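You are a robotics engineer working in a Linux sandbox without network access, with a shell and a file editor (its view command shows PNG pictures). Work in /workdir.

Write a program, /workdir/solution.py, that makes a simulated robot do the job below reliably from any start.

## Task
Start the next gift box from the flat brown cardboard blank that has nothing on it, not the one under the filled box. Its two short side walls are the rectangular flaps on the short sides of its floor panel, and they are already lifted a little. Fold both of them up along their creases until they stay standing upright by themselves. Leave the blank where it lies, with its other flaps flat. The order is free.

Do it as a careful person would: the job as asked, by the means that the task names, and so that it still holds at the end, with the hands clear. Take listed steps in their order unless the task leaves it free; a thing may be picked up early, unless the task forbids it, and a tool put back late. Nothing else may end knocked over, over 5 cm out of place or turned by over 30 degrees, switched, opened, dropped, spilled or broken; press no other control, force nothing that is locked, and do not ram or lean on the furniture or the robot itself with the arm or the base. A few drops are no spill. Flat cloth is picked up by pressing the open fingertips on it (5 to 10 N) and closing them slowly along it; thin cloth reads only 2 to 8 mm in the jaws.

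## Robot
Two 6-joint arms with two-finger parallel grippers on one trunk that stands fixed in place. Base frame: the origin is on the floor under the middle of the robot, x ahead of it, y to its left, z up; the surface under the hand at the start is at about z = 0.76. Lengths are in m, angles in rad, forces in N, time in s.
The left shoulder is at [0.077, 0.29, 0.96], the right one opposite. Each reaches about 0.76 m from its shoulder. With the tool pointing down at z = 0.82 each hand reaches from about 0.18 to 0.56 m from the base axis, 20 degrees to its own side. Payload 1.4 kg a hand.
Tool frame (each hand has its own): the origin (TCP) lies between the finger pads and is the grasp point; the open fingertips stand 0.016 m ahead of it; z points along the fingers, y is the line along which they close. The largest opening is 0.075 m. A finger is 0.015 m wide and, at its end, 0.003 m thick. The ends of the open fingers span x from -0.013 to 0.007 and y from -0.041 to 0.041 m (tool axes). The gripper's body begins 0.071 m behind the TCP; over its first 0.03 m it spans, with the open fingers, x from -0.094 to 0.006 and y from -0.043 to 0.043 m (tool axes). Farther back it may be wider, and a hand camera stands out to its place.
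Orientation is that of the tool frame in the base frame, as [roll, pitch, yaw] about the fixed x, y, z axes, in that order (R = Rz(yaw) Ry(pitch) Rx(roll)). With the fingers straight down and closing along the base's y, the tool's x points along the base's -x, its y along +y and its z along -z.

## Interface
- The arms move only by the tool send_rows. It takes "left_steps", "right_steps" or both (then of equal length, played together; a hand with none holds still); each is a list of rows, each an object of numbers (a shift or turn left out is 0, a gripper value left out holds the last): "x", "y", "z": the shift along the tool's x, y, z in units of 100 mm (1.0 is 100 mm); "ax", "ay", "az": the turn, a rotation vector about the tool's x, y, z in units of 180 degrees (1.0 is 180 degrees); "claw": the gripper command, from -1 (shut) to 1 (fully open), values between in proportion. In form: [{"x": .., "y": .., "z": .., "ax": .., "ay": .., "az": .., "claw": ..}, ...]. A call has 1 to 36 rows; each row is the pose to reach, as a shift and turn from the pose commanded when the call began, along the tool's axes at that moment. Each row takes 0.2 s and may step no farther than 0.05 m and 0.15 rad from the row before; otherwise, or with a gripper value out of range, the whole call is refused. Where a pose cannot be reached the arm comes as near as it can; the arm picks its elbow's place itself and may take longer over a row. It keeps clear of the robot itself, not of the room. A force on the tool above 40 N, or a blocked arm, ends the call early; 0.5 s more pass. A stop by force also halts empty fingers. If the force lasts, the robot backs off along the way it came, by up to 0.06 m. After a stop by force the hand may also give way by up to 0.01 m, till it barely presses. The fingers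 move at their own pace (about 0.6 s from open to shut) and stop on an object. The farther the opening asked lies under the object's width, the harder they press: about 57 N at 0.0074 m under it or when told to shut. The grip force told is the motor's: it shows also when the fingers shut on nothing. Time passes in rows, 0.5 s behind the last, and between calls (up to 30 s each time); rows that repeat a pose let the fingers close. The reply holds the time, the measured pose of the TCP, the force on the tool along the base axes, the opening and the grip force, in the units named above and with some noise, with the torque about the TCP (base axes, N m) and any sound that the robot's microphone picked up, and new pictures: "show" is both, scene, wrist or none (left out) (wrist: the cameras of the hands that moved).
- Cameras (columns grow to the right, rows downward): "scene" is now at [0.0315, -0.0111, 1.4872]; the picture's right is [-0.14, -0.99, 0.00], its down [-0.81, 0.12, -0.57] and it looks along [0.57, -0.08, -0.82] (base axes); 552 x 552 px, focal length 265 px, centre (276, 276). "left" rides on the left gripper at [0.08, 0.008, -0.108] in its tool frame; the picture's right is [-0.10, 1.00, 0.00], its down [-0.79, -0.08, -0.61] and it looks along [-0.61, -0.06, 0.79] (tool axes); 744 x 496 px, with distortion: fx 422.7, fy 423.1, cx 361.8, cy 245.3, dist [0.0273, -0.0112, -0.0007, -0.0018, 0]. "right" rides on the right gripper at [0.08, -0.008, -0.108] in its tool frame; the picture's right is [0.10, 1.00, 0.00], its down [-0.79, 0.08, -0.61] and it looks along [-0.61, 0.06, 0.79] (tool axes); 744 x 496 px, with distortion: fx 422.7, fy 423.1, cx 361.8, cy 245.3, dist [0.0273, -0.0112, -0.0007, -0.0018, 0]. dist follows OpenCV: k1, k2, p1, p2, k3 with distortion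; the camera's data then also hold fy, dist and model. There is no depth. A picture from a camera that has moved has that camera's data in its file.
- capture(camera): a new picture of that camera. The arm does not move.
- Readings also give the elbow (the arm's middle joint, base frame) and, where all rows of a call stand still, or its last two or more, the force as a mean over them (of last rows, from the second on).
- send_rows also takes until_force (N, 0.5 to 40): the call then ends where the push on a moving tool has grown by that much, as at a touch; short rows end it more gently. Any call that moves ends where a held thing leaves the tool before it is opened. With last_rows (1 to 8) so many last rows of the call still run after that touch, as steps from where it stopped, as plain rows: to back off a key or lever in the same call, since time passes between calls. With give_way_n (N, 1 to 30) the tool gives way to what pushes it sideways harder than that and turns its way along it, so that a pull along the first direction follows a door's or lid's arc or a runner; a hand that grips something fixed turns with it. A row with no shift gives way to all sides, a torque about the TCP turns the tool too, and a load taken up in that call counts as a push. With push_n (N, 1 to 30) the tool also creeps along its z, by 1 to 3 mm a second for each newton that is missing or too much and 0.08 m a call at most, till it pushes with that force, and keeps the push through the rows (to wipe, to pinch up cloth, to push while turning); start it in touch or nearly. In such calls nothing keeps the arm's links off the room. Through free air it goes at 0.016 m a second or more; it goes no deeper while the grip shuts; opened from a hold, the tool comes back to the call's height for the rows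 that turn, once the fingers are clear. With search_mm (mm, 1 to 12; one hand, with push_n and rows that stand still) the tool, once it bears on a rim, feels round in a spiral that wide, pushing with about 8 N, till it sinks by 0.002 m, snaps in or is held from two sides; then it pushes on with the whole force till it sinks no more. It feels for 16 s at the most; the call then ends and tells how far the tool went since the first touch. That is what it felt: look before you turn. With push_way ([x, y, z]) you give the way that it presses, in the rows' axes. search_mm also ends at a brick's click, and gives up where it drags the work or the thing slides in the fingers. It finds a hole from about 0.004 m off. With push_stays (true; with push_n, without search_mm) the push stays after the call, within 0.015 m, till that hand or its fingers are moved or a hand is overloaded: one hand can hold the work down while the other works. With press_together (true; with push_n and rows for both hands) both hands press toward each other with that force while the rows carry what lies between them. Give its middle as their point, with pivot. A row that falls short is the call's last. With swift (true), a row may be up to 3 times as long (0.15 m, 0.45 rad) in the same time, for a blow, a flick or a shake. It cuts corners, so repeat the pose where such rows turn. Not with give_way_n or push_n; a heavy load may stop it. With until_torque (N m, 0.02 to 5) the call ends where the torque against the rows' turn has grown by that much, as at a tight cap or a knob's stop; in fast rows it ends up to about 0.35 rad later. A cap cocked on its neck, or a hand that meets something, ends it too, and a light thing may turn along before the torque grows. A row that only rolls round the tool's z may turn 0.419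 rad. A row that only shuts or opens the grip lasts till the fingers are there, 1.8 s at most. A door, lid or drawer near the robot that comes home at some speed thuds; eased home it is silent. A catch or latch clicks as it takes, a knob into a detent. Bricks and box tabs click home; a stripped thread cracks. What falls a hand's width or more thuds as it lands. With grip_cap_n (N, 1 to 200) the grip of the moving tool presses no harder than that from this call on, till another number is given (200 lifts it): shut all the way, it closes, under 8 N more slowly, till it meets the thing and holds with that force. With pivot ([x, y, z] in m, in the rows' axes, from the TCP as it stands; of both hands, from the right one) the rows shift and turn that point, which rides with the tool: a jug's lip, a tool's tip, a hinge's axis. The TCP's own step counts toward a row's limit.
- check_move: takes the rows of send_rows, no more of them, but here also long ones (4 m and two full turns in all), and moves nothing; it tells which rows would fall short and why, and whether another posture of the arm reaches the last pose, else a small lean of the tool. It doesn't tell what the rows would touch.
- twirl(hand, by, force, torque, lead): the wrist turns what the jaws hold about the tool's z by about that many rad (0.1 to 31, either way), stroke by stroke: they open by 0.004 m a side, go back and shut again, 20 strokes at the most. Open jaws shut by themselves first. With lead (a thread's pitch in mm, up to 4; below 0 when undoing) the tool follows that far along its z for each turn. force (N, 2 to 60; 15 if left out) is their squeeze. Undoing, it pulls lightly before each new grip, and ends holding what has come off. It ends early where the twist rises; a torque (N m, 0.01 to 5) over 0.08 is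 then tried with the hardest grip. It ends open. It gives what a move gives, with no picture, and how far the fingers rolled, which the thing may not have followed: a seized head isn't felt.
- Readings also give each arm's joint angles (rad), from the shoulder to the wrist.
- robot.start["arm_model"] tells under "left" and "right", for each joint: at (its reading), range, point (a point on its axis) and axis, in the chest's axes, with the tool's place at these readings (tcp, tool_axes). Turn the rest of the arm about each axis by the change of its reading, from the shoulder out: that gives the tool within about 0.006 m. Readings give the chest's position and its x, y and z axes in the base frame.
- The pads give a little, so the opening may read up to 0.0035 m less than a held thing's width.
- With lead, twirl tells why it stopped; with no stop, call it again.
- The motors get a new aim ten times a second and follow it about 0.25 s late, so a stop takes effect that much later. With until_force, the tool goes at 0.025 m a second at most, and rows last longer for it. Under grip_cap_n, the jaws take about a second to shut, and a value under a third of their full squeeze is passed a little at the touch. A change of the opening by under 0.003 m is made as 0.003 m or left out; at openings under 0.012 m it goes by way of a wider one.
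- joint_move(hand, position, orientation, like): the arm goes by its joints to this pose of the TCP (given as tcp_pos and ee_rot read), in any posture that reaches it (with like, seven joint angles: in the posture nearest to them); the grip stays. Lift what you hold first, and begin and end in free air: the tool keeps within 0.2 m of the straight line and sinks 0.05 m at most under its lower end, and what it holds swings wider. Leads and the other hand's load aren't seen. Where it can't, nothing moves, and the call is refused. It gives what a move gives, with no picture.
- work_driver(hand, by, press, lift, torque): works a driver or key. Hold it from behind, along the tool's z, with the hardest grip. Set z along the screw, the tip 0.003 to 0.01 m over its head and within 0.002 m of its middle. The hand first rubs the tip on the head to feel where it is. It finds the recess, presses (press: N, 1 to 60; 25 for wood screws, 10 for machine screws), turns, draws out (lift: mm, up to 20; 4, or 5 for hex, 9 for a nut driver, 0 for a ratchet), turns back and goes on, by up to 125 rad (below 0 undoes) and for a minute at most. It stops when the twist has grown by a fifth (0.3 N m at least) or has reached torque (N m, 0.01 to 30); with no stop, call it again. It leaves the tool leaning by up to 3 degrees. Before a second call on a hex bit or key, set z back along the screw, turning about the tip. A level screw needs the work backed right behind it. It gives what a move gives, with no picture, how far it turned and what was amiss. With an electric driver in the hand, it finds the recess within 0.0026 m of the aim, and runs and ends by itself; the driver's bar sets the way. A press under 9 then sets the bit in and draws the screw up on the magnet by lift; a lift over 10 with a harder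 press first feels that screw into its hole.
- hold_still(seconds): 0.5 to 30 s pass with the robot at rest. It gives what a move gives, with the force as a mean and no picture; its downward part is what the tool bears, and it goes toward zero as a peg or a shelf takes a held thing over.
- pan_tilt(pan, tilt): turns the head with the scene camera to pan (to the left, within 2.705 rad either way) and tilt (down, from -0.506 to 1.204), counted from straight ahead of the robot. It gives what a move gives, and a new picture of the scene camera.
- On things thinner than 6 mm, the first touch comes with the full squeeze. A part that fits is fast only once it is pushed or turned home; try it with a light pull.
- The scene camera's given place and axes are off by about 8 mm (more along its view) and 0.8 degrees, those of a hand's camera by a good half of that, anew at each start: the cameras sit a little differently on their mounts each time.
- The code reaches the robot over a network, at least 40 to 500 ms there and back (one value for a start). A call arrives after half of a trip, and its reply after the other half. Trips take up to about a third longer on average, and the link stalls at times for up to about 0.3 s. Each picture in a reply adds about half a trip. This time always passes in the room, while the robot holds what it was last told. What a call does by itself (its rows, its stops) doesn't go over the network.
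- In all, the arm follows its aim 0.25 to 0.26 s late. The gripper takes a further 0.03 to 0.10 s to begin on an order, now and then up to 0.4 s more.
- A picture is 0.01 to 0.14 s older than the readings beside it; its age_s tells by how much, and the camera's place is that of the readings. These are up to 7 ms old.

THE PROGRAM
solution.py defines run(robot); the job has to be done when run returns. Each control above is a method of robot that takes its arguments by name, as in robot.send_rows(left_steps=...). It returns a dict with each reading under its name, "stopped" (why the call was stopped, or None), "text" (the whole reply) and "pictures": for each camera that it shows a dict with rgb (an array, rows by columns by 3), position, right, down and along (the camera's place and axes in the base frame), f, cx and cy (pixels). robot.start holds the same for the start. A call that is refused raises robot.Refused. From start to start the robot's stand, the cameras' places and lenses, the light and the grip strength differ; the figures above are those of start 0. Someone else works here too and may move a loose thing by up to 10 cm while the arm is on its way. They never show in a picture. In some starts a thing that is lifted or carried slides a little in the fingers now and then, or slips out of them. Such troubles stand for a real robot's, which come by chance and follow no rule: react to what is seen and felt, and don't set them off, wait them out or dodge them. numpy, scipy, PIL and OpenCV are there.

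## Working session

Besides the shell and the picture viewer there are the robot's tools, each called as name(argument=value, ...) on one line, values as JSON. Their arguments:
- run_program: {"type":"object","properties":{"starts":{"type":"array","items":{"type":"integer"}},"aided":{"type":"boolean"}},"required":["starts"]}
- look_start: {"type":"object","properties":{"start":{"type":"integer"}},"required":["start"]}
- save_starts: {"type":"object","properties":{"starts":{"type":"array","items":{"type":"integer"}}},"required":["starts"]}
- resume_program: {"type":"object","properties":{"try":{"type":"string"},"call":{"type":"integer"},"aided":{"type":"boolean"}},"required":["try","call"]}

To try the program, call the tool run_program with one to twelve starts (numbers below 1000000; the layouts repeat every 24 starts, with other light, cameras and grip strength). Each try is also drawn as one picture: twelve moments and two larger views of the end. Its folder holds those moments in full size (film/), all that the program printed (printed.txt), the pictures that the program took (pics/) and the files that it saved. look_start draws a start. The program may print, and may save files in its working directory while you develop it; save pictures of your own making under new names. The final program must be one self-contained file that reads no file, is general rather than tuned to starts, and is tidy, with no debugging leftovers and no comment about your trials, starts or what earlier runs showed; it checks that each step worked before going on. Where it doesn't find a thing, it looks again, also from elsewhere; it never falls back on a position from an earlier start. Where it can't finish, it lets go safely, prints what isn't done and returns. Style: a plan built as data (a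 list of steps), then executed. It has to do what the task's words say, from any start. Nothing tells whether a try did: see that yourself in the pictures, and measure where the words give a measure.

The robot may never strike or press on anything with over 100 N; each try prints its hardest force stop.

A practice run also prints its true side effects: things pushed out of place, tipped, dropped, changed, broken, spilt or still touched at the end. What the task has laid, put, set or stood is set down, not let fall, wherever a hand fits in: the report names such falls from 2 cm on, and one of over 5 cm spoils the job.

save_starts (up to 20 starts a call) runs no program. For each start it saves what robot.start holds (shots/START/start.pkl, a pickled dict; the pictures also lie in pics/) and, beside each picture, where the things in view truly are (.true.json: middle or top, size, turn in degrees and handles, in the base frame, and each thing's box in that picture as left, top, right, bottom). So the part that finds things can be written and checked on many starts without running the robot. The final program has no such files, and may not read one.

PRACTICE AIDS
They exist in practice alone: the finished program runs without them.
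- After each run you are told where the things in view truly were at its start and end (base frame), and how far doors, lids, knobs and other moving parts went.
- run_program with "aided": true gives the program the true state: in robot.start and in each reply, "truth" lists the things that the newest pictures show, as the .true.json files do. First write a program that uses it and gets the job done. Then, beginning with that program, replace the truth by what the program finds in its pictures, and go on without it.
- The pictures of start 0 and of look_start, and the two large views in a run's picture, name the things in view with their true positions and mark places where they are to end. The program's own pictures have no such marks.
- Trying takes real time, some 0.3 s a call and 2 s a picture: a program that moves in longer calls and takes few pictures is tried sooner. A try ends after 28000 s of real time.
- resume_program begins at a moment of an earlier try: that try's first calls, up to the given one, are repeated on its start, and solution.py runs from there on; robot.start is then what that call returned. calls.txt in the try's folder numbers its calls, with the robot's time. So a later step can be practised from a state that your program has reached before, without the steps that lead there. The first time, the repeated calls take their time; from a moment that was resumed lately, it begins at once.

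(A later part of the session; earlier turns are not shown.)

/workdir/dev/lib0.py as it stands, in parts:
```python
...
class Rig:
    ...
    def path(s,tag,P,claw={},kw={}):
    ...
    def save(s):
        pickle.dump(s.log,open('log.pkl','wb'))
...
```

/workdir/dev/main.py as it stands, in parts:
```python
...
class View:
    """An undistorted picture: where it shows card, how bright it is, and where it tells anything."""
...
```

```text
start 27754: the program ran to its end; ended at 106 s after 73 calls; force stops 0; side effects: none; picture: runs/025_start27754/film.png
truly, at the start (base frame, m): lower blank left wall middle [0.385, 0.096, 0.776], turned to 30.0 degrees (shut 90.0, open 0.0); lower blank right wall middle [0.548, -0.067, 0.776], turned to 30.0 degrees (shut 90.0, open 0.0); lower blank front wall middle [0.396, -0.056, 0.761], turned to 0.0 degrees (shut 90.0, open 0.0); lower blank left front tab middle [0.311, 0.025, 0.761], turned to 0.0 degrees (shut 90.0, open 0.0); lower blank right front tab middle [0.477, -0.141, 0.761], turned to -0.0 degrees (shut 90.0, open 0.0); lower blank left back tab middle [0.452, 0.17, 0.761], turned to 0.0 degrees (shut 90.0, open 0.0); flat box blank middle [0.467, 0.014, 0.761], turned -45.0 degrees; gift with a red bow middle [0.356, 0.436, 0.859], turned -44.0 degrees; lower blank left lid wing middle [0.524, 0.226, 0.761], turned to 0.0 degrees (shut 90.0, open 0.0); lower blank back wall middle [0.537, 0.085, 0.761], turned to 0.0 degrees (shut 90.0, open 0.0); maroon gift middle [0.355, 0.438, 0.792], turned -45.0 degrees; lower blank lid middle [0.607, 0.154, 0.761], turned to -0.0 degrees (shut 90.0, open 0.0); lower blank right back tab middle [0.623, -0.001, 0.761], turned to 0.0 degrees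 (shut 90.0, open 0.0); lower blank tuck flap middle [0.663, 0.211, 0.761], turned to -0.0 degrees (shut 90.0, open 0.0)
truly, at the end (base frame, m): lower blank left wall middle [0.404, 0.076, 0.791], turned to 88.9 degrees (shut 90.0, open 0.0); lower blank right wall middle [0.532, -0.051, 0.791], turned to 89.5 degrees (shut 90.0, open 0.0); gift with a red bow middle [0.356, 0.436, 0.859], turned -44.0 degrees; maroon gift middle [0.355, 0.438, 0.792], turned -45.0 degrees; lower blank left back tab middle [0.453, 0.169, 0.761], turned to 0.0 degrees (shut 90.0, open 0.0); lower blank left lid wing middle [0.525, 0.225, 0.761], turned to 0.0 degrees (shut 90.0, open 0.0); lower blank right front tab middle [0.479, -0.143, 0.761], turned to 0.0 degrees (shut 90.0, open 0.0); gift with a pink bow middle [0.494, 0.571, 0.859], turned -46.0 degrees; lower blank front wall middle [0.398, -0.058, 0.761], turned to 0.0 degrees (shut 90.0, open 0.0); lower blank left front tab middle [0.313, 0.022, 0.761], turned to 0.0 degrees (shut 90.0, open 0.0); lower blank back wall middle [0.538, 0.083, 0.761], turned to 0.0 degrees (shut 90.0, open 0.0); flat box blank middle [0.468, 0.012, 0.761], turned -45.0 degrees; lower blank lid middle [0.608, 0.153, 0.761], turned to -0.0 degrees (shut 90.0, open 0.0)
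truly, parts that move: lower blank left wall turns from 90 (shut) to 0 (open) degrees: 30 at the start, 29.9 to 88.9 on the way, 88.9 at the end; lower blank right wall turns from 90 (shut) to 0 (open) degrees: 30 at the start, 30 to 89.5 on the way, 89.5 at the end; lower blank front wall turns from 90 (shut) to 0 (open) degrees: 0 at the start, 0 to 0 on the way, 0 at the end; lower blank left front tab turns from 90 (shut) to 0 (open) degrees: 0 at the start, 0 to 0 on the way, 0 at the end; lower blank right front tab turns from 90 (shut) to 0 (open) degrees: -0 at the start, -0 to -0 on the way, 0 at the end; lower blank left back tab turns from 90 (shut) to 0 (open) degrees: 0 at the start, 0 to 0 on the way, 0 at the end; lower blank left lid wing turns from 90 (shut) to 0 (open) degrees: 0 at the start, 0 to 0 on the way, 0 at the end; lower blank back wall turns from 90 (shut) to 0 (open) degrees: 0 at the start, 0 to 0 on the way, 0 at the end
Both side walls stand upright.

start 60119: the program ran to its end; ended at 110 s after 74 calls; force stops 0; side effects: none; picture: runs/025_start60119/film.png
truly, at the start (base frame, m): lower blank left wall middle [0.385, 0.096, 0.776], turned to 30.0 degrees (shut 90.0, open 0.0); lower blank right wall middle [0.548, -0.067, 0.776], turned to 30.0 degrees (shut 90.0, open 0.0); lower blank left back tab middle [0.452, 0.17, 0.761], turned to 0.0 degrees (shut 90.0, open 0.0); lower blank front wall middle [0.396, -0.056, 0.761], turned to 0.0 degrees (shut 90.0, open 0.0); lower blank right front tab middle [0.477, -0.141, 0.761], turned to -0.0 degrees (shut 90.0, open 0.0); gift with a red bow middle [0.356, 0.436, 0.859], turned -44.0 degrees; lower blank left lid wing middle [0.524, 0.226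, 0.761], turned to 0.0 degrees (shut 90.0, open 0.0); maroon gift middle [0.355, 0.438, 0.792], turned -45.0 degrees; lower blank left front tab middle [0.311, 0.025, 0.761], turned to 0.0 degrees (shut 90.0, open 0.0); lower blank back wall middle [0.537, 0.085, 0.761], turned to 0.0 degrees (shut 90.0, open 0.0); flat box blank middle [0.467, 0.014, 0.761], turned -45.0 degrees; lower blank lid middle [0.607, 0.154, 0.761], turned to -0.0 degrees (shut 90.0, open 0.0); lower blank tuck flap middle [0.663, 0.211, 0.761], turned to -0.0 degrees (shut 90.0, open 0.0); lower blank right back tab middle [0.623, -0.001, 0.761], turned to 0.0 degrees (shut 90.0, open 0.0); gift with a pink bow middle [0.494, 0.571, 0.859], turned -46.0 degrees; lower blank right lid wing middle [0.679, 0.071, 0.761], turned to 0.0 degrees (shut 90.0, open 0.0)
truly, at the end (base frame, m): lower blank left wall middle [0.405, 0.077, 0.791], turned to 89.6 degrees (shut 90.0, open 0.0); lower blank right wall middle [0.532, -0.05, 0.791], turned to 90.4 degrees (shut 90.0, open 0.0); gift with a red bow middle [0.356, 0.436, 0.859], turned -44.0 degrees; maroon gift middle [0.355, 0.438, 0.792], turned -45.0 degrees; lower blank left back tab middle [0.454, 0.17, 0.761], turned to 0.0 degrees (shut 90.0, open 0.0); lower blank left lid wing middle [0.526, 0.225, 0.761], turned to 0.0 degrees (shut 90.0, open 0.0); lower blank right front tab middle [0.479, -0.142, 0.761], turned to 0.0 degrees (shut 90.0, open 0.0); gift with a pink bow middle [0.494, 0.571, 0.859], turned -46.0 degrees; lower blank front wall middle [0.398, -0.057, 0.761], turned to 0.0 degrees (shut 90.0, open 0.0); lower blank left front tab middle [0.314, 0.024, 0.761], turned to 0.0 degrees (shut 90.0, open 0.0); lower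 blank back wall middle [0.539, 0.084, 0.761], turned to 0.0 degrees (shut 90.0, open 0.0); flat box blank middle [0.469, 0.013, 0.761], turned -45.0 degrees; lower blank lid middle [0.609, 0.153, 0.761], turned to -0.0 degrees (shut 90.0, open 0.0)
truly, parts that move: lower blank left wall turns from 90 (shut) to 0 (open) degrees: 30 at the start, 29.9 to 89.6 on the way, 89.6 at the end; lower blank right wall turns from 90 (shut) to 0 (open) degrees: 30 at the start, 30 to 90.4 on the way, 90.4 at the end; lower blank left back tab turns from 90 (shut) to 0 (open) degrees: 0 at the start, 0 to 0 on the way, 0 at the end; lower blank front wall turns from 90 (shut) to 0 (open) degrees: 0 at the start, 0 to 0.1 on the way, 0 at the end; lower blank right front tab turns from 90 (shut) to 0 (open) degrees: -0 at the start, -0 to -0 on the way, 0 at the end; lower blank left lid wing turns from 90 (shut) to 0 (open) degrees: 0 at the start, 0 to 0 on the way, 0 at the end; lower blank left front tab turns from 90 (shut) to 0 (open) degrees: 0 at the start, 0 to 0 on the way, 0 at the end; lower blank back wall turns from 90 (shut) to 0 (open) degrees: 0 at the start, 0 to 0 on the way, 0 at the end
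Both side walls stand upright.

start 88442: the program ran to its end; ended at 139 s after 88 calls; force stops 0; side effects: none; picture: runs/025_start88442/film.png
truly, at the start (base frame, m): lower blank left wall middle [0.385, 0.096, 0.776], turned to 30.0 degrees (shut 90.0, open 0.0); lower blank right wall middle [0.548, -0.067, 0.776], turned to 30.0 degrees (shut 90.0, open 0.0); lower blank front wall middle [0.396, -0.056, 0.761], turned to 0.0 degrees (shut 90.0, open 0.0); lower blank left front tab middle [0.311, 0.025, 0.761], turned to 0.0 degrees (shut 90.0, open 0.0); lower blank right front tab middle [0.477, -0.141, 0.761], turned to -0.0 degrees (shut 90.0, open 0.0); lower blank left back tab middle [0.452, 0.17, 0.761], turned to 0.0 degrees (shut 90.0, open 0.0); flat box blank middle [0.467, 0.014, 0.761], turned -45.0 degrees; gift with a red bow middle [0.356, 0.436, 0.859], turned -44.0 degrees; lower blank left lid wing middle [0.524, 0.226, 0.761], turned to 0.0 degrees (shut 90.0, open 0.0); maroon gift middle [0.355, 0.438, 0.792], turned -45.0 degrees; lower blank back wall middle [0.537, 0.085, 0.761], turned to 0.0 degrees (shut 90.0, open 0.0); lower blank right back tab middle [0.623, -0.001, 0.761], turned to 0.0 degrees (shut 90.0, open 0.0); lower blank lid middle [0.607, 0.154, 0.761], turned to -0.0 degrees (shut 90.0, open 0.0); lower blank tuck flap middle [0.663, 0.211, 0.761], turned to -0.0 degrees (shut 90.0, open 0.0)
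truly, at the end (base frame, m): lower blank left wall middle [0.405, 0.079, 0.791], turned to 89.5 degrees (shut 90.0, open 0.0); lower blank right wall middle [0.531, -0.049, 0.791], turned to 89.5 degrees (shut 90.0, open 0.0); gift with a red bow middle [0.356, 0.436, 0.859], turned -44.0 degrees; maroon gift middle [0.355, 0.438, 0.792], turned -45.0 degrees; lower blank left back tab middle [0.454, 0.171, 0.761], turned to 0.0 degrees (shut 90.0, open 0.0); lower blank left lid wing middle [0.526, 0.227, 0.761], turned to 0.0 degrees (shut 90.0, open 0.0); lower blank right front tab middle [0.478, -0.14, 0.761], turned to 0.0 degrees (shut 90.0, open 0.0); gift with a pink bow middle [0.494, 0.571, 0.859], turned -46.0 degrees; lower blank front wall middle [0.397, -0.055, 0.761], turned to 0.0 degrees (shut 90.0, open 0.0); lower blank left front tab middle [0.313, 0.026, 0.761], turned to 0.0 degrees (shut 90.0, open 0.0); lower blank back wall middle [0.539, 0.085, 0.761], turned to 0.0 degrees (shut 90.0, open 0.0); flat box blank middle [0.468, 0.015, 0.761], turned -45.0 degrees; lower blank lid middle [0.609, 0.154, 0.761], turned to -0.0 degrees (shut 90.0, open 0.0)
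truly, parts that move: lower blank left wall turns from 90 (shut) to 0 (open) degrees: 30 at the start, 29.8 to 89.5 on the way, 89.5 at the end; lower blank right wall turns from 90 (shut) to 0 (open) degrees: 30 at the start, 30 to 89.5 on the way, 89.5 at the end; lower blank front wall turns from 90 (shut) to 0 (open) degrees: 0 at the start, 0 to 0.1 on the way, 0 at the end; lower blank left front tab turns from 90 (shut) to 0 (open) degrees: 0 at the start, 0 to 0 on the way, 0 at the end; lower blank right front tab turns from 90 (shut) to 0 (open) degrees: -0 at the start, -0 to -0 on the way, 0 at the end; lower blank left back tab turns from 90 (shut) to 0 (open) degrees: 0 at the start, 0 to 0.1 on the way, 0 at the end; lower blank left lid wing turns from 90 (shut) to 0 (open) degrees: 0 at the start, 0 to 0 on the way, 0 at the end; lower blank back wall turns from 90 (shut) to 0 (open) degrees: 0 at the start, 0 to 0 on the way, 0 at the end
Setback: the right hand's camera doesn't show the blank where it was
Both side walls stand upright.

start 130567: the program ran to its end; ended at 136 s after 87 calls; force stops 0; side effects: none; picture: runs/025_start130567/film.png
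truly, at the start (base frame, m): lower blank left wall middle [0.35, 0.131, 0.776], turned to 30.0 degrees (shut 90.0, open 0.0); lower blank right wall middle [0.513, -0.032, 0.776], turned to 30.0 degrees (shut 90.0, open 0.0); lower blank front wall middle [0.361, -0.021, 0.761], turned to 0.0 degrees (shut 90.0, open 0.0); lower blank right front tab middle [0.442, -0.106, 0.761], turned to -0.0 degrees (shut 90.0, open 0.0); lower blank left back tab middle [0.417, 0.206, 0.761], turned to 0.0 degrees (shut 90.0, open 0.0); lower blank left front tab middle [0.276, 0.06, 0.761], turned to 0.0 degrees (shut 90.0, open 0.0); flat box blank middle [0.431, 0.049, 0.761], turned -45.0 degrees; lower blank left lid wing middle [0.488, 0.262, 0.761], turned to 0.0 degrees (shut 90.0, open 0.0); lower blank back wall middle [0.502, 0.12, 0.761], turned to 0.0 degrees (shut 90.0, open 0.0); gift with a red bow middle [0.32, 0.472, 0.859], turned -44.0 degrees; lower blank lid middle [0.571, 0.19, 0.761], turned to -0.0 degrees (shut 90.0, open 0.0); maroon gift middle [0.32, 0.474, 0.792], turned -45.0 degrees; lower blank right back tab middle [0.588, 0.035, 0.761], turned to 0.0 degrees (shut 90.0, open 0.0); lower blank tuck flap middle [0.628, 0.246, 0.761], turned to -0.0 degrees (shut 90.0, open 0.0); lower blank right lid wing middle [0.643, 0.107, 0.761], turned to 0.0 degrees (shut 90.0, open 0.0); gift with a pink bow middle [0.458, 0.607, 0.859], turned -46.0 degrees
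truly, at the end (base frame, m): lower blank left wall middle [0.37, 0.113, 0.791], turned to 91.0 degrees (shut 90.0, open 0.0); lower blank right wall middle [0.497, -0.014, 0.791], turned to 89.0 degrees (shut 90.0, open 0.0); gift with a red bow middle [0.32, 0.472, 0.859], turned -44.0 degrees; maroon gift middle [0.32, 0.474, 0.792], turned -45.0 degrees; lower blank left back tab middle [0.418, 0.206, 0.761], turned to 0.0 degrees (shut 90.0, open 0.0); lower blank left lid wing middle [0.49, 0.262, 0.761], turned to 0.0 degrees (shut 90.0, open 0.0); lower blank right front tab middle [0.443, -0.106, 0.761], turned to 0.0 degrees (shut 90.0, open 0.0); lower blank left front tab middle [0.278, 0.06, 0.761], turned to 0.0 degrees (shut 90.0, open 0.0); lower blank back wall middle [0.503, 0.12, 0.761], turned to 0.0 degrees (shut 90.0, open 0.0); gift with a pink bow middle [0.458, 0.607, 0.859], turned -46.0 degrees; flat box blank middle [0.433, 0.049, 0.761], turned -45.0 degrees; lower blank lid middle [0.573, 0.19, 0.761], turned to -0.0 degrees (shut 90.0, open 0.0); lower blank front wall middle [0.362, -0.021, 0.761], turned to 0.0 degrees (shut 90.0, open 0.0); gift with a pink knot middle [0.456, 0.607, 0.792], turned -45.0 degrees; lower blank tuck flap middle [0.629, 0.246, 0.761], turned to 0.0 degrees (shut 90.0, open 0.0)
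truly, parts that move: lower blank left wall turns from 90 (shut) to 0 (open) degrees: 30 at the start, 29.9 to 91 on the way, 91 at the end; lower blank right wall turns from 90 (shut) to 0 (open) degrees: 30 at the start, 30 to 89 on the way, 89 at the end; lower blank front wall turns from 90 (shut) to 0 (open) degrees: 0 at the start, 0 to 0 on the way, 0 at the end; lower blank right front tab turns from 90 (shut) to 0 (open) degrees: -0 at the start, -0 to -0 on the way, 0 at the end; lower blank left back tab turns from 90 (shut) to 0 (open) degrees: 0 at the start, 0 to 0 on the way, 0 at the end; lower blank left front tab turns from 90 (shut) to 0 (open) degrees: 0 at the start, 0 to 0 on the way, 0 at the end; lower blank left lid wing turns from 90 (shut) to 0 (open) degrees: 0 at the start, 0 to 0 on the way, 0 at the end; lower blank back wall turns from 90 (shut) to 0 (open) degrees: 0 at the start, 0 to 0 on the way, 0 at the end
Setback: the left hand's camera doesn't show the blank where it was
Both side walls stand upright.

start 250981: the program ran to its end; ended at 111 s after 73 calls; force stops 0; side effects: none; picture: runs/025_start250981/film.png
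truly, at the start (base frame, m): lower blank left wall middle [0.35, 0.131, 0.776], turned to 30.0 degrees (shut 90.0, open 0.0); lower blank right wall middle [0.513, -0.032, 0.776], turned to 30.0 degrees (shut 90.0, open 0.0); lower blank left back tab middle [0.417, 0.206, 0.761], turned to 0.0 degrees (shut 90.0, open 0.0); lower blank left front tab middle [0.276, 0.06, 0.761], turned to 0.0 degrees (shut 90.0, open 0.0); flat box blank middle [0.431, 0.05, 0.761], turned -45.0 degrees; lower blank front wall middle [0.361, -0.021, 0.761], turned to 0.0 degrees (shut 90.0, open 0.0); lower blank left lid wing middle [0.488, 0.262, 0.761], turned to 0.0 degrees (shut 90.0, open 0.0); lower blank back wall middle [0.502, 0.12, 0.761], turned to 0.0 degrees (shut 90.0, open 0.0); lower blank right front tab middle [0.442, -0.106, 0.761], turned to -0.0 degrees (shut 90.0, open 0.0); lower blank lid middle [0.571, 0.19, 0.761], turned to -0.0 degrees (shut 90.0, open 0.0); gift with a red bow middle [0.32, 0.472, 0.859], turned -44.0 degrees; maroon gift middle [0.319, 0.474, 0.792], turned -45.0 degrees; lower blank right back tab middle [0.588, 0.035, 0.761], turned to 0.0 degrees (shut 90.0, open 0.0); lower blank tuck flap middle [0.628, 0.246, 0.761], turned to -0.0 degrees (shut 90.0, open 0.0); lower blank right lid wing middle [0.643, 0.107, 0.761], turned to 0.0 degrees (shut 90.0, open 0.0); gift with a pink bow middle [0.458, 0.607, 0.859], turned -46.0 degrees
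truly, at the end (base frame, m): lower blank left wall middle [0.369, 0.115, 0.791], turned to 90.5 degrees (shut 90.0, open 0.0); lower blank right wall middle [0.495, -0.013, 0.791], turned to 90.0 degrees (shut 90.0, open 0.0); gift with a red bow middle [0.32, 0.472, 0.859], turned -44.0 degrees; maroon gift middle [0.319, 0.474, 0.792], turned -45.0 degrees; lower blank left back tab middle [0.418, 0.207, 0.761], turned to 0.0 degrees (shut 90.0, open 0.0); lower blank left lid wing middle [0.49, 0.263, 0.761], turned to 0.0 degrees (shut 90.0, open 0.0); lower blank right front tab middle [0.441, -0.104, 0.761], turned to 0.0 degrees (shut 90.0, open 0.0); lower blank left front tab middle [0.276, 0.062, 0.761], turned to 0.0 degrees (shut 90.0, open 0.0); lower blank back wall middle [0.502, 0.121, 0.761], turned to 0.0 degrees (shut 90.0, open 0.0); gift with a pink bow middle [0.458, 0.607, 0.859], turned -46.0 degrees; lower blank front wall middle [0.361, -0.019, 0.761], turned to 0.0 degrees (shut 90.0, open 0.0); flat box blank middle [0.432, 0.051, 0.761], turned -45.0 degrees; lower blank lid middle [0.573, 0.19, 0.761], turned to -0.0 degrees (shut 90.0, open 0.0); lower blank tuck flap middle [0.629, 0.246, 0.761], turned to 0.0 degrees (shut 90.0, open 0.0)
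truly, parts that move: lower blank left wall turns from 90 (shut) to 0 (open) degrees: 30 at the start, 29.9 to 90.5 on the way, 90.5 at the end; lower blank right wall turns from 90 (shut) to 0 (open) degrees: 30 at the start, 30 to 90 on the way, 90 at the end; lower blank left back tab turns from 90 (shut) to 0 (open) degrees: 0 at the start, 0 to 0 on the way, 0 at the end; lower blank left front tab turns from 90 (shut) to 0 (open) degrees: 0 at the start, 0 to 0 on the way, 0 at the end; lower blank front wall turns from 90 (shut) to 0 (open) degrees: 0 at the start, 0 to 0 on the way, 0 at the end; lower blank left lid wing turns from 90 (shut) to 0 (open) degrees: 0 at the start, 0 to 0 on the way, 0 at the end; lower blank back wall turns from 90 (shut) to 0 (open) degrees: 0 at the start, 0 to 0 on the way, 0 at the end; lower blank right front tab turns from 90 (shut) to 0 (open) degrees: -0 at the start, -0 to -0 on the way, 0 at the end
Both side walls stand upright.

start 377216: the program ran to its end; ended at 130 s after 75 calls; force stops 0; side effects: none; picture: runs/025_start377216/film.png
truly, at the start (base frame, m): lower blank left wall middle [0.385, 0.096, 0.776], turned to 30.0 degrees (shut 90.0, open 0.0); lower blank right wall middle [0.548, -0.067, 0.776], turned to 30.0 degrees (shut 90.0, open 0.0); lower blank front wall middle [0.396, -0.056, 0.761], turned to 0.0 degrees (shut 90.0, open 0.0); lower blank left front tab middle [0.311, 0.025, 0.761], turned to 0.0 degrees (shut 90.0, open 0.0); lower blank right front tab middle [0.477, -0.141, 0.761], turned to -0.0 degrees (shut 90.0, open 0.0); flat box blank middle [0.467, 0.014, 0.761], turned -45.0 degrees; lower blank left back tab middle [0.452, 0.17, 0.761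], turned to 0.0 degrees (shut 90.0, open 0.0); lower blank back wall middle [0.537, 0.085, 0.761], turned to 0.0 degrees (shut 90.0, open 0.0); gift with a red bow middle [0.356, 0.436, 0.859], turned -44.0 degrees; lower blank left lid wing middle [0.524, 0.226, 0.761], turned to 0.0 degrees (shut 90.0, open 0.0); lower blank right back tab middle [0.623, -0.001, 0.761], turned to 0.0 degrees (shut 90.0, open 0.0); maroon gift middle [0.355, 0.438, 0.792], turned -45.0 degrees; lower blank lid middle [0.607, 0.154, 0.761], turned to -0.0 degrees (shut 90.0, open 0.0); lower blank right lid wing middle [0.679, 0.071, 0.761], turned to 0.0 degrees (shut 90.0, open 0.0); lower blank tuck flap middle [0.663, 0.211, 0.761], turned to -0.0 degrees (shut 90.0, open 0.0)
truly, at the end (base frame, m): lower blank left wall middle [0.405, 0.078, 0.791], turned to 90.0 degrees (shut 90.0, open 0.0); lower blank right wall middle [0.531, -0.049, 0.791], turned to 90.1 degrees (shut 90.0, open 0.0); gift with a red bow middle [0.356, 0.436, 0.859], turned -44.0 degrees; maroon gift middle [0.355, 0.438, 0.792], turned -45.0 degrees; lower blank left back tab middle [0.454, 0.171, 0.761], turned to 0.0 degrees (shut 90.0, open 0.0); lower blank left lid wing middle [0.526, 0.227, 0.761], turned to 0.0 degrees (shut 90.0, open 0.0); lower blank right front tab middle [0.478, -0.141, 0.761], turned to 0.0 degrees (shut 90.0, open 0.0); gift with a pink bow middle [0.494, 0.571, 0.859], turned -46.0 degrees; lower blank front wall middle [0.397, -0.056, 0.761], turned to 0.0 degrees (shut 90.0, open 0.0); lower blank left front tab middle [0.313, 0.026, 0.761], turned to 0.0 degrees (shut 90.0, open 0.0); lower blank back wall middle [0.539, 0.085, 0.761], turned to 0.0 degrees (shut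 90.0, open 0.0); flat box blank middle [0.468, 0.015, 0.761], turned -45.0 degrees; lower blank lid middle [0.608, 0.154, 0.761], turned to -0.0 degrees (shut 90.0, open 0.0)
truly, parts that move: lower blank left wall turns from 90 (shut) to 0 (open) degrees: 30 at the start, 29.8 to 90 on the way, 90 at the end; lower blank right wall turns from 90 (shut) to 0 (open) degrees: 30 at the start, 30 to 90.1 on the way, 90.1 at the end; lower blank front wall turns from 90 (shut) to 0 (open) degrees: 0 at the start, 0 to 0 on the way, 0 at the end; lower blank left front tab turns from 90 (shut) to 0 (open) degrees: 0 at the start, 0 to 0 on the way, 0 at the end; lower blank right front tab turns from 90 (shut) to 0 (open) degrees: -0 at the start, -0 to -0 on the way, 0 at the end; lower blank left back tab turns from 90 (shut) to 0 (open) degrees: 0 at the start, 0 to 0.1 on the way, 0 at the end; lower blank back wall turns from 90 (shut) to 0 (open) degrees: 0 at the start, 0 to 0 on the way, 0 at the end; lower blank left lid wing turns from 90 (shut) to 0 (open) degrees: 0 at the start, 0 to 0 on the way, 0 at the end
Both side walls stand upright.

start 512348: the program ran to its end; ended at 133 s after 73 calls; force stops 0; side effects: none; picture: runs/025_start512348/film.png
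truly, at the start (base frame, m): lower blank left wall middle [0.385, 0.096, 0.776], turned to 30.0 degrees (shut 90.0, open 0.0); lower blank right wall middle [0.548, -0.067, 0.776], turned to 30.0 degrees (shut 90.0, open 0.0); gift with a red bow middle [0.356, 0.436, 0.859], turned -44.0 degrees; lower blank front wall middle [0.396, -0.056, 0.761], turned to 0.0 degrees (shut 90.0, open 0.0); maroon gift middle [0.355, 0.438, 0.792], turned -45.0 degrees; lower blank left front tab middle [0.311, 0.025, 0.761], turned to 0.0 degrees (shut 90.0, open 0.0); lower blank right front tab middle [0.477, -0.141, 0.761], turned to -0.0 degrees (shut 90.0, open 0.0); piece of tape middle [0.344, 0.658, 0.836], turned -53.0 degrees; flat box blank middle [0.467, 0.014, 0.761], turned -45.0 degrees; gift with a pink bow middle [0.494, 0.571, 0.859], turned -46.0 degrees; gift with a pink knot middle [0.491, 0.572, 0.792], turned -45.0 degrees; tape dispenser middle [0.388, 0.692, 0.805], turned -53.0 degrees; tape roll middle [0.418, 0.715, 0.838], turned to -0.0 degrees (shut 0.0, open 360.0); lower blank back wall middle [0.537, 0.085, 0.761], turned to 0.0 degrees (shut 90.0, open 0.0); upper blank right wall middle [0.24, 0.75, 0.761], turned to 0.0 degrees (shut 90.0, open 0.0); lower blank left back tab middle [0.452, 0.17, 0.761], turned to 0.0 degrees (shut 90.0, open 0.0)
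truly, at the end (base frame, m): lower blank left wall middle [0.403, 0.077, 0.791], turned to 89.8 degrees (shut 90.0, open 0.0); lower blank right wall middle [0.531, -0.051, 0.791], turned to 89.1 degrees (shut 90.0, open 0.0); gift with a red bow middle [0.356, 0.436, 0.859], turned -44.0 degrees; maroon gift middle [0.355, 0.438, 0.792], turned -45.0 degrees; lower blank left back tab middle [0.452, 0.169, 0.761], turned to 0.0 degrees (shut 90.0, open 0.0); lower blank left lid wing middle [0.524, 0.225, 0.761], turned to 0.0 degrees (shut 90.0, open 0.0); lower blank right front tab middle [0.477, -0.142, 0.761], turned to 0.0 degrees (shut 90.0, open 0.0); gift with a pink bow middle [0.494, 0.571, 0.859], turned -46.0 degrees; lower blank front wall middle [0.396, -0.057, 0.761], turned to 0.0 degrees (shut 90.0, open 0.0); lower blank left front tab middle [0.312, 0.024, 0.761], turned to 0.0 degrees (shut 90.0, open 0.0); lower blank back wall middle [0.537, 0.083, 0.761], turned to 0.0 degrees (shut 90.0, open 0.0); flat box blank middle [0.467, 0.013, 0.761], turned -45.0 degrees; lower blank lid middle [0.607, 0.153, 0.761], turned to -0.0 degrees (shut 90.0, open 0.0)
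truly, parts that move: lower blank left wall turns from 90 (shut) to 0 (open) degrees: 30 at the start, 29.8 to 89.8 on the way, 89.8 at the end; lower blank right wall turns from 90 (shut) to 0 (open) degrees: 30 at the start, 30 to 89.1 on the way, 89.1 at the end; lower blank front wall turns from 90 (shut) to 0 (open) degrees: 0 at the start, 0 to 0 on the way, 0 at the end; lower blank left front tab turns from 90 (shut) to 0 (open) degrees: 0 at the start, 0 to 0 on the way, 0 at the end; lower blank right front tab turns from 90 (shut) to 0 (open) degrees: -0 at the start, -0 to -0 on the way, 0 at the end; tape roll turns from 0 (shut) to 360 (open) degrees: -0 at the start, -0 to -0 on the way, -0 at the end; lower blank back wall turns from 90 (shut) to 0 (open) degrees: 0 at the start, 0 to 0 on the way, 0 at the end; upper blank right wall turns from 90 (shut) to 0 (open) degrees: 0 at the start, 0 to 0 on the way, 0 at the end
Both side walls stand upright.

start 733905: the program ran to its end; ended at 109 s after 73 calls; force stops 0; side effects: none; picture: runs/025_start733905/film.png
truly, at the start (base frame, m): lower blank left wall middle [0.35, 0.131, 0.776], turned to 30.0 degrees (shut 90.0, open 0.0); lower blank right wall middle [0.513, -0.032, 0.776], turned to 30.0 degrees (shut 90.0, open 0.0); lower blank left front tab middle [0.276, 0.06, 0.761], turned to 0.0 degrees (shut 90.0, open 0.0); lower blank left back tab middle [0.417, 0.206, 0.761], turned to 0.0 degrees (shut 90.0, open 0.0); lower blank front wall middle [0.361, -0.021, 0.761], turned to 0.0 degrees (shut 90.0, open 0.0); flat box blank middle [0.431, 0.049, 0.761], turned -45.0 degrees; lower blank right front tab middle [0.442, -0.106, 0.761], turned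 to -0.0 degrees (shut 90.0, open 0.0); lower blank back wall middle [0.502, 0.12, 0.761], turned to 0.0 degrees (shut 90.0, open 0.0); lower blank left lid wing middle [0.488, 0.262, 0.761], turned to 0.0 degrees (shut 90.0, open 0.0); gift with a red bow middle [0.32, 0.472, 0.859], turned -44.0 degrees; lower blank lid middle [0.571, 0.19, 0.761], turned to -0.0 degrees (shut 90.0, open 0.0); maroon gift middle [0.32, 0.474, 0.792], turned -45.0 degrees; lower blank right back tab middle [0.588, 0.035, 0.761], turned to 0.0 degrees (shut 90.0, open 0.0); lower blank tuck flap middle [0.628, 0.246, 0.761], turned to -0.0 degrees (shut 90.0, open 0.0); lower blank right lid wing middle [0.643, 0.107, 0.761], turned to 0.0 degrees (shut 90.0, open 0.0)
truly, at the end (base frame, m): lower blank left wall middle [0.368, 0.116, 0.791], turned to 89.0 degrees (shut 90.0, open 0.0); lower blank right wall middle [0.494, -0.013, 0.791], turned to 89.1 degrees (shut 90.0, open 0.0); gift with a red bow middle [0.32, 0.472, 0.859], turned -44.0 degrees; maroon gift middle [0.32, 0.474, 0.792], turned -45.0 degrees; lower blank left back tab middle [0.419, 0.208, 0.761], turned to 0.0 degrees (shut 90.0, open 0.0); lower blank left lid wing middle [0.492, 0.262, 0.761], turned to 0.0 degrees (shut 90.0, open 0.0); lower blank right front tab middle [0.439, -0.104, 0.761], turned to 0.0 degrees (shut 90.0, open 0.0); lower blank left front tab middle [0.276, 0.064, 0.761], turned to 0.0 degrees (shut 90.0, open 0.0); lower blank back wall middle [0.503, 0.121, 0.761], turned to 0.0 degrees (shut 90.0, open 0.0); gift with a pink bow middle [0.458, 0.607, 0.859], turned -46.0 degrees; flat box blank middle [0.431, 0.051, 0.761], turned -46.0 degrees; lower blank front wall middle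 [0.359, -0.018, 0.761], turned to 0.0 degrees (shut 90.0, open 0.0); lower blank lid middle [0.573, 0.189, 0.761], turned to -0.0 degrees (shut 90.0, open 0.0); gift with a pink knot middle [0.456, 0.607, 0.792], turned -45.0 degrees; lower blank tuck flap middle [0.631, 0.244, 0.761], turned to 0.0 degrees (shut 90.0, open 0.0)
truly, parts that move: lower blank left wall turns from 90 (shut) to 0 (open) degrees: 30 at the start, 29.9 to 89 on the way, 89 at the end; lower blank right wall turns from 90 (shut) to 0 (open) degrees: 30 at the start, 30 to 89.1 on the way, 89.1 at the end; lower blank left front tab turns from 90 (shut) to 0 (open) degrees: 0 at the start, 0 to 0 on the way, 0 at the end; lower blank left back tab turns from 90 (shut) to 0 (open) degrees: 0 at the start, 0 to 0.1 on the way, 0 at the end; lower blank front wall turns from 90 (shut) to 0 (open) degrees: 0 at the start, 0 to 0.1 on the way, 0 at the end; lower blank right front tab turns from 90 (shut) to 0 (open) degrees: -0 at the start, -0 to -0 on the way, 0 at the end; lower blank back wall turns from 90 (shut) to 0 (open) degrees: 0 at the start, 0 to 0 on the way, 0 at the end; lower blank left lid wing turns from 90 (shut) to 0 (open) degrees: 0 at the start, 0 to 0 on the way, 0 at the end
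Both side walls stand upright.

start 999871: the program ran to its end; ended at 114 s after 72 calls; force stops 0; side effects: none; picture: runs/025_start999871/film.png
truly, at the start (base frame, m): lower blank left wall middle [0.35, 0.131, 0.776], turned to 30.0 degrees (shut 90.0, open 0.0); lower blank right wall middle [0.513, -0.032, 0.776], turned to 30.0 degrees (shut 90.0, open 0.0); lower blank left front tab middle [0.276, 0.06, 0.761], turned to 0.0 degrees (shut 90.0, open 0.0); lower blank front wall middle [0.361, -0.021, 0.761], turned to 0.0 degrees (shut 90.0, open 0.0); lower blank right front tab middle [0.442, -0.106, 0.761], turned to -0.0 degrees (shut 90.0, open 0.0); lower blank left back tab middle [0.417, 0.206, 0.761], turned to 0.0 degrees (shut 90.0, open 0.0); flat box blank middle [0.431, 0.05, 0.761], turned -45.0 degrees; lower blank back wall middle [0.502, 0.12, 0.761], turned to 0.0 degrees (shut 90.0, open 0.0); lower blank left lid wing middle [0.488, 0.262, 0.761], turned to 0.0 degrees (shut 90.0, open 0.0); gift with a red bow middle [0.32, 0.472, 0.859], turned -44.0 degrees; lower blank lid middle [0.571, 0.19, 0.761], turned to -0.0 degrees (shut 90.0, open 0.0); maroon gift middle [0.319, 0.474, 0.792], turned -45.0 degrees; lower blank right back tab middle [0.588, 0.035, 0.761], turned to 0.0 degrees (shut 90.0, open 0.0); lower blank tuck flap middle [0.628, 0.246, 0.761], turned to -0.0 degrees (shut 90.0, open 0.0); lower blank right lid wing middle [0.643, 0.107, 0.761], turned to 0.0 degrees (shut 90.0, open 0.0)
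truly, at the end (base frame, m): lower blank left wall middle [0.37, 0.113, 0.791], turned to 90.0 degrees (shut 90.0, open 0.0); lower blank right wall middle [0.497, -0.015, 0.791], turned to 88.8 degrees (shut 90.0, open 0.0); gift with a red bow middle [0.32, 0.472, 0.859], turned -44.0 degrees; maroon gift middle [0.319, 0.474, 0.792], turned -45.0 degrees; lower blank left back tab middle [0.419, 0.205, 0.761], turned to 0.0 degrees (shut 90.0, open 0.0); lower blank left lid wing middle [0.491, 0.261, 0.761], turned to 0.0 degrees (shut 90.0, open 0.0); lower blank left front tab middle [0.278, 0.06, 0.761], turned to 0.0 degrees (shut 90.0, open 0.0); lower blank right front tab middle [0.443, -0.106, 0.761], turned to 0.0 degrees (shut 90.0, open 0.0); lower blank back wall middle [0.503, 0.119, 0.761], turned to 0.0 degrees (shut 90.0, open 0.0); gift with a pink bow middle [0.458, 0.607, 0.859], turned -46.0 degrees; flat box blank middle [0.433, 0.049, 0.761], turned -45.0 degrees; lower blank lid middle [0.573, 0.189, 0.761], turned to -0.0 degrees (shut 90.0, open 0.0); lower blank front wall middle [0.362, -0.021, 0.761], turned to 0.0 degrees (shut 90.0, open 0.0); lower blank tuck flap middle [0.63, 0.245, 0.761], turned to 0.0 degrees (shut 90.0, open 0.0)
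truly, parts that move: lower blank left wall turns from 90 (shut) to 0 (open) degrees: 30 at the start, 29.9 to 90 on the way, 90 at the end; lower blank right wall turns from 90 (shut) to 0 (open) degrees: 30 at the start, 30 to 88.8 on the way, 88.8 at the end; lower blank left front tab turns from 90 (shut) to 0 (open) degrees: 0 at the start, 0 to 0 on the way, 0 at the end; lower blank front wall turns from 90 (shut) to 0 (open) degrees: 0 at the start, 0 to 0 on the way, 0 at the end; lower blank right front tab turns from 90 (shut) to 0 (open) degrees: -0 at the start, -0 to -0 on the way, 0 at the end; lower blank left back tab turns from 90 (shut) to 0 (open) degrees: 0 at the start, 0 to 0 on the way, 0 at the end; lower blank back wall turns from 90 (shut) to 0 (open) degrees: 0 at the start, 0 to 0 on the way, 0 at the end; lower blank left lid wing turns from 90 (shut) to 0 (open) degrees: 0 at the start, 0 to 0 on the way, 0 at the end
Both side walls stand upright.
```

```bash
cd /workdir; for s in 88442 130567; do echo == $s; awk '{printf "%s:%s(%s) ", $1, $4, $2}' runs/025_start$s/calls.txt; echo; ls runs/025_start$s/pics | grep png | tr '\n' ' '; echo; done; cat runs/025_start88442/pics/$(ls runs/025_start88442/pics | grep json | sed -n 6p); echo; cat dev/replay.py; echo ----; cat dev/tail.py
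```

```text
== 88442
1:send_rows(3.4) 2:send_rows(5.2) 3:send_rows(8.2) 4:pan_tilt(9.4) 5:send_rows(13.8) 6:capture(13.9) 7:send_rows(16.0) 8:capture(16.1) 9:send_rows(20.0) 10:capture(20.1) 11:send_rows(22.9) 12:capture(23.1) 13:send_rows(26.3) 14:capture(26.4) 15:send_rows(28.6) 16:capture(28.7) 17:send_rows(31.2) 18:capture(31.2) 19:send_rows(33.5) 20:capture(33.5) 21:send_rows(40.1) 22:send_rows(43.5) 23:pan_tilt(44.5) 24:send_rows(48.6) 25:capture(48.8) 26:send_rows(52.4) 27:capture(52.5) 28:send_rows(55.0) 29:capture(55.0) 30:send_rows(58.0) 31:capture(58.1) 32:send_rows(60.3) 33:capture(60.5) 34:send_rows(62.9) 35:capture(63.0) 36:send_rows(65.2) 37:capture(65.3) 38:send_rows(67.5) 39:capture(67.5) 40:send_rows(69.4) 41:capture(69.5) 42:send_rows(71.1) 43:capture(71.2) 44:send_rows(72.8) 45:capture(72.8) 46:send_rows(74.4) 47:capture(74.5) 48:send_rows(76.3) 49:send_rows(79.1) 50:send_rows(81.9) 51:capture(82.0) 52:send_rows(84.2) 53:send_rows(87.4) 54:send_rows(91.4) 55:capture(91.5) 56:send_rows(93.6) 57:capture(93.7) 58:send_rows(98.5) 59:capture(98.6) 60:send_rows(101.0) 61:capture(101.1) 62:send_rows(104.0) 63:capture(104.1) 64:send_rows(106.5) 65:capture(106.6) 66:send_rows(108.8) 67:capture(108.9) 68:send_rows(111.0) 69:capture(111.1) 70:send_rows(113.3) 71:capture(113.4) 72:send_rows(115.6) 73:capture(115.7) 74:send_rows(117.9) 75:capture(118.0) 76:send_rows(120.0) 77:capture(120.0) 78:send_rows(121.6) 79:capture(121.7) 80:send_rows(123.3) 81:capture(123.4) 82:send_rows(125.2) 83:send_rows(127.8) 84:send_rows(132.2) 85:capture(132.3) 86:send_rows(134.2) 87:send_rows(137.4) 88:pan_tilt(138.5) 
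000_left.png 000_right.png 000_scene.png 005_scene.png 007_right.png 010_right.png 012_right.png 015_right.png 017_right.png 020_right.png 022_right.png 024_right.png 028_scene.png 030_right.png 033_right.png 035_right.png 038_right.png 040_right.png 042_right.png 045_right.png 047_right.png 049_right.png 052_right.png 054_right.png 056_right.png 062_right.png 067_left.png 070_left.png 072_left.png 075_left.png 078_left.png 080_left.png 082_left.png 085_left.png 087_left.png 089_left.png 092_left.png 094_left.png 096_left.png 098_left.png 104_left.png 107_scene.png 
== 130567
1:send_rows(1.8) 2:send_rows(4.0) 3:send_rows(6.0) 4:send_rows(9.0) 5:pan_tilt(10.2) 6:send_rows(14.7) 7:capture(14.8) 8:send_rows(16.9) 9:capture(17.0) 10:send_rows(20.6) 11:capture(20.7) 12:send_rows(23.4) 13:capture(23.5) 14:send_rows(26.7) 15:capture(26.8) 16:send_rows(29.0) 17:capture(29.1) 18:send_rows(31.3) 19:capture(31.4) 20:send_rows(33.6) 21:capture(33.7) 22:send_rows(36.0) 23:capture(36.0) 24:send_rows(38.3) 25:capture(38.4) 26:send_rows(40.6) 27:capture(40.7) 28:send_rows(42.7) 29:capture(42.8) 30:send_rows(44.4) 31:capture(44.5) 32:send_rows(46.3) 33:send_rows(49.1) 34:send_rows(51.9) 35:capture(52.0) 36:send_rows(54.3) 37:send_rows(57.7) 38:send_rows(61.2) 39:capture(61.3) 40:send_rows(63.4) 41:capture(63.5) 42:send_rows(68.5) 43:capture(68.5) 44:send_rows(71.2) 45:capture(71.3) 46:send_rows(74.2) 47:capture(74.3) 48:send_rows(76.5) 49:capture(76.6) 50:send_rows(79.0) 51:capture(79.1) 52:send_rows(81.3) 53:capture(81.3) 54:send_rows(83.5) 55:capture(83.6) 56:send_rows(85.8) 57:capture(85.9) 58:send_rows(91.0) 59:send_rows(94.4) 60:pan_tilt(95.5) 61:send_rows(98.8) 62:capture(98.9) 63:send_rows(103.8) 64:capture(103.9) 65:send_rows(106.2) 66:capture(106.3) 67:send_rows(109.1) 68:capture(109.2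) 69:send_rows(111.4) 70:capture(111.5) 71:send_rows(113.9) 72:capture(114.0) 73:send_rows(116.0) 74:capture(116.1) 75:send_rows(117.9) 76:capture(118.0) 77:send_rows(119.6) 78:capture(119.7) 79:send_rows(121.3) 80:capture(121.4) 81:send_rows(123.2) 82:send_rows(125.8) 83:send_rows(130.2) 84:capture(130.3) 85:send_rows(132.5) 86:send_rows(135.3) 87:pan_tilt(136.4) 
000_left.png 000_right.png 000_scene.png 006_scene.png 008_right.png 011_right.png 013_right.png 016_right.png 018_right.png 021_right.png 023_right.png 025_right.png 028_right.png 030_right.png 032_right.png 035_right.png 037_right.png 042_right.png 048_left.png 050_left.png 053_left.png 055_left.png 058_left.png 060_left.png 062_left.png 065_left.png 067_left.png 069_left.png 073_scene.png 075_left.png 078_left.png 080_left.png 082_left.png 085_left.png 087_left.png 089_left.png 092_left.png 094_left.png 096_left.png 101_left.png 105_scene.png 
{"position": [0.3014, -0.1572, 1.0413], "right": [-0.6506, 0.7593, -0.0156], "down": [0.5004, 0.4441, 0.7432], "along": [0.5713, 0.4757, -0.6689], "f": 422.7, "cx": 361.8, "cy": 245.3, "fy": 423.1, "dist": [0.0273, -0.0112, -0.0007, -0.0018, 0], "model": "radial", "age_s": 0.045}
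# replays logged looks with a given module; prints angle errors
import sys,pickle,glob,importlib; sys.path.insert(0,'/workdir/dev')
import numpy as np, cv2
from multiprocessing import Pool
cv2.setNumThreads(1)
M=importlib.import_module(sys.argv[1])
def one(run):
    out=[]
    try: L=pickle.load(open(run+'/log.pkl','rb'))
    except Exception: return out
    for k,e in enumerate(L):
        if 'reach' not in e: continue
        v=M.View(e['pic']); head=len(e['walls'])==2
        if not head: v.known=(e['known']|((v.card>=0.5)&(v.known>0))).astype(np.float32)
        f=M.fit_model(v,e['guess'],e['a0'],e['walls'],M.Job.HEAD_SLACK if head else M.Guide.AFTER_SWING[0],e['reach'])
        for w in e['walls']:
            if w in e['true']: out.append((run[14:],k,head,w,e['true'][w],np.degrees(f.angles[w])-e['true'][w],np.degrees(f.doubts[w]),f.sound,f.hits,f.share,e['reach']))
    return out
runs=sorted(sum((glob.glob(f'/workdir/runs/{p}*') for p in sys.argv[2:]),[]))
with Pool() as p: R=sum(p.map(one,runs,1),[])
pickle.dump(R,open(f'/tmp/replay_{sys.argv[1]}.pkl','wb'))
for head in (False,True):
  for lo,hi in ((0,35),(35,80),(80,95),(95,120)):
    S=[r for r in R if r[2]==head and lo<=r[4]<hi]
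    if not S: continue
    m=[r for r in S if r[7] and r[6]<4]; e=np.array([r[5] for r in m] or [0])
    print('head' if head else 'hand',lo,hi,'n',len(S),'unsound',sum(not r[7] for r in S),'unmeasured',sum(r[7] and r[6]>=4 for r in S),f'err mean {e.mean():.2f} sd {e.std():.2f} max {np.abs(e).max():.1f} >3: {(np.abs(e)>3).sum()} min share {min(r[9] for r in S):.2f}')
for r in R:
    if not r[7] or (r[6]<4 and abs(r[5])>4): print('  ',r[0],r[1],'head' if r[2] else 'hand',r[3],f'true {r[4]} err {r[5]:.1f} sd {r[6]:.1f} hits {r[8]} share {r[9]:.2f}') if '-q' not in sys.argv else None
----


# ---- development logging (not part of the final program)
import pickle as _pk, time as _tm
np.set_printoptions(precision=1, suppress=True, linewidth=200)
_F = []
import builtins as _bi, io as _io
_BUF = _io.StringIO()
def print(*a, **k):
    _bi.print(*a, **k, file=_BUF)
    if not str(a[0]).startswith(' '): _bi.print(*a, **k)
_LOG = []; _GO = []; _T = {}
class _Proxy:
    def __init__(s, r): s._r = r; s.start = r.start; s.Refused = r.Refused
    def __getattr__(s, n):
        def f(**k):
            r = getattr(s._r, n)(**k)
            for a in r.get('truth') or []:
                if 'lower blank' in a['name'] or a['name'] == 'flat box blank': _T[a['name'].replace('lower blank ', '')] = a
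            _T['pic'] = next(iter(r['pictures'].values())) if r.get('pictures') else _T.get('pic')
            if 'time' in r: _T['t'] = r['time']
            if r.get('stopped'): print('   STOP', r['stopped'])
            return r
        return f
def _truth():
    if 'left wall' not in _T: return ''
    b = _T.get('flat box blank', {})
    return f"TRUE L={_T['left wall']['now']} R={_T.get('right wall',{}).get('now')} {b.get('centre',[0,0])[:2]} {b.get('yaw')}"
_fm = fit_model
def fit_model(view, camera, angles, walls, slack, reach):
    a0 = dict(angles); t = _tm.time(); f = _fm(view, camera, angles, walls, slack, reach)
    _LOG.append(dict(pic=_T.get('pic'), known=view.known > 0.5, guess=camera, a0=a0, walls=list(walls), reach=reach, camera=f.camera, angles=f.angles,
                     true={w: _T[w + ' wall']['now'] for w in WALL_SIGN if w + ' wall' in _T}, share=f.share, hits=f.hits))
    print(f"  #{len(_LOG)-1} t={_T.get('t',0):.0f} {'+'.join(w[0] for w in walls)} hits={f.hits} {f.share:.2f} ang={np.degrees(list(f.angles.values()))} sd={np.degrees(list(f.doubts.values()))} d={norm(f.camera[:3,3]-camera[:3,3])*1e3:.0f}mm/{np.degrees(distance_between(f.camera,camera)[1]):.1f} {_truth()}", end='' if len(walls) == 1 else '\n')
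    return f
_lk = Guide.look
def _look(s, *a, **k):
    b = s.blank
    try: return _lk(s, *a, **k)
    finally: print(f" shift={norm((s.blank-b)[:3,3])*1e3:.0f} tip={s.tip*1e3} lag={(apply(s.arm.aim,TIP)-s.arm.tip)*1e3} elb={np.degrees(s.arm.joints[2]):.0f} skew={np.degrees(norm(turn_vector(s.skew))):.1f}")
Guide.look = _look
_go = Guide.go
def _go2(s, *a, **k):
    try: return _go(s, *a, **k)
    finally: _GO.append(f"{len(_LOG)} go to={a[-1]*1e3} got={s.tip*1e3}")
Guide.go = _go2
_en = Guide.enter
def _enter(g, s):
    z = s.axes[:, 2]
    print(f"  stroke {g.arm.side} {s.wall} out={s.from_outside} along={s.origin[1]} lean={np.degrees(np.arctan2(-z@s.back,-z[2])):.0f} tilt={np.degrees(np.arctan2(z[1],-z[2])):.0f} entry={s.entry(s.slope(g.angles))*1e3}")
    return _en(g, s)
Guide.enter = _enter
_mf = mount_from_fingertips
def mount_from_fingertips(v, m, o):
    r = _mf(v, m, o); print('  mount', None if r is None else (r - m)[:3, 3] * 1e3); return r
_run = run
def run(robot):
    try: _run(_Proxy(robot))
    finally: _pk.dump(_LOG, open('log.pkl', 'wb')); open('full.txt', 'w').write(_BUF.getvalue()); open('go.txt', 'w').write('\n'.join(_GO))
```

```bash
cd /workdir; python - <<'EOF'
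import sys,json,cv2,numpy as np
sys.path.insert(0,'dev'); import main as M
from PIL import Image
def load(p):
    d=json.load(open(p+'.json')); d['rgb']=np.array(Image.open(p+'.png').convert('RGB')); return d
rows=[]
for run,names in (('025_start88442',['022_right','024_right']),('025_start130567',['067_left','069_left'])):
    ims=[]
    for n in names:
        d=load(f'runs/{run}/pics/{n}'); v=M.View(d)
        ims.append(d['rgb'])
    ims.append(np.dstack([v.card*255]*3).astype(np.uint8))
    rows.append(np.hstack(ims))
Image.fromarray(cv2.resize(np.vstack(rows),None,fx=.75,fy=.75,interpolation=cv2.INTER_AREA)).save('/tmp/sb.png')
EOF
```

```text
(no output)
```

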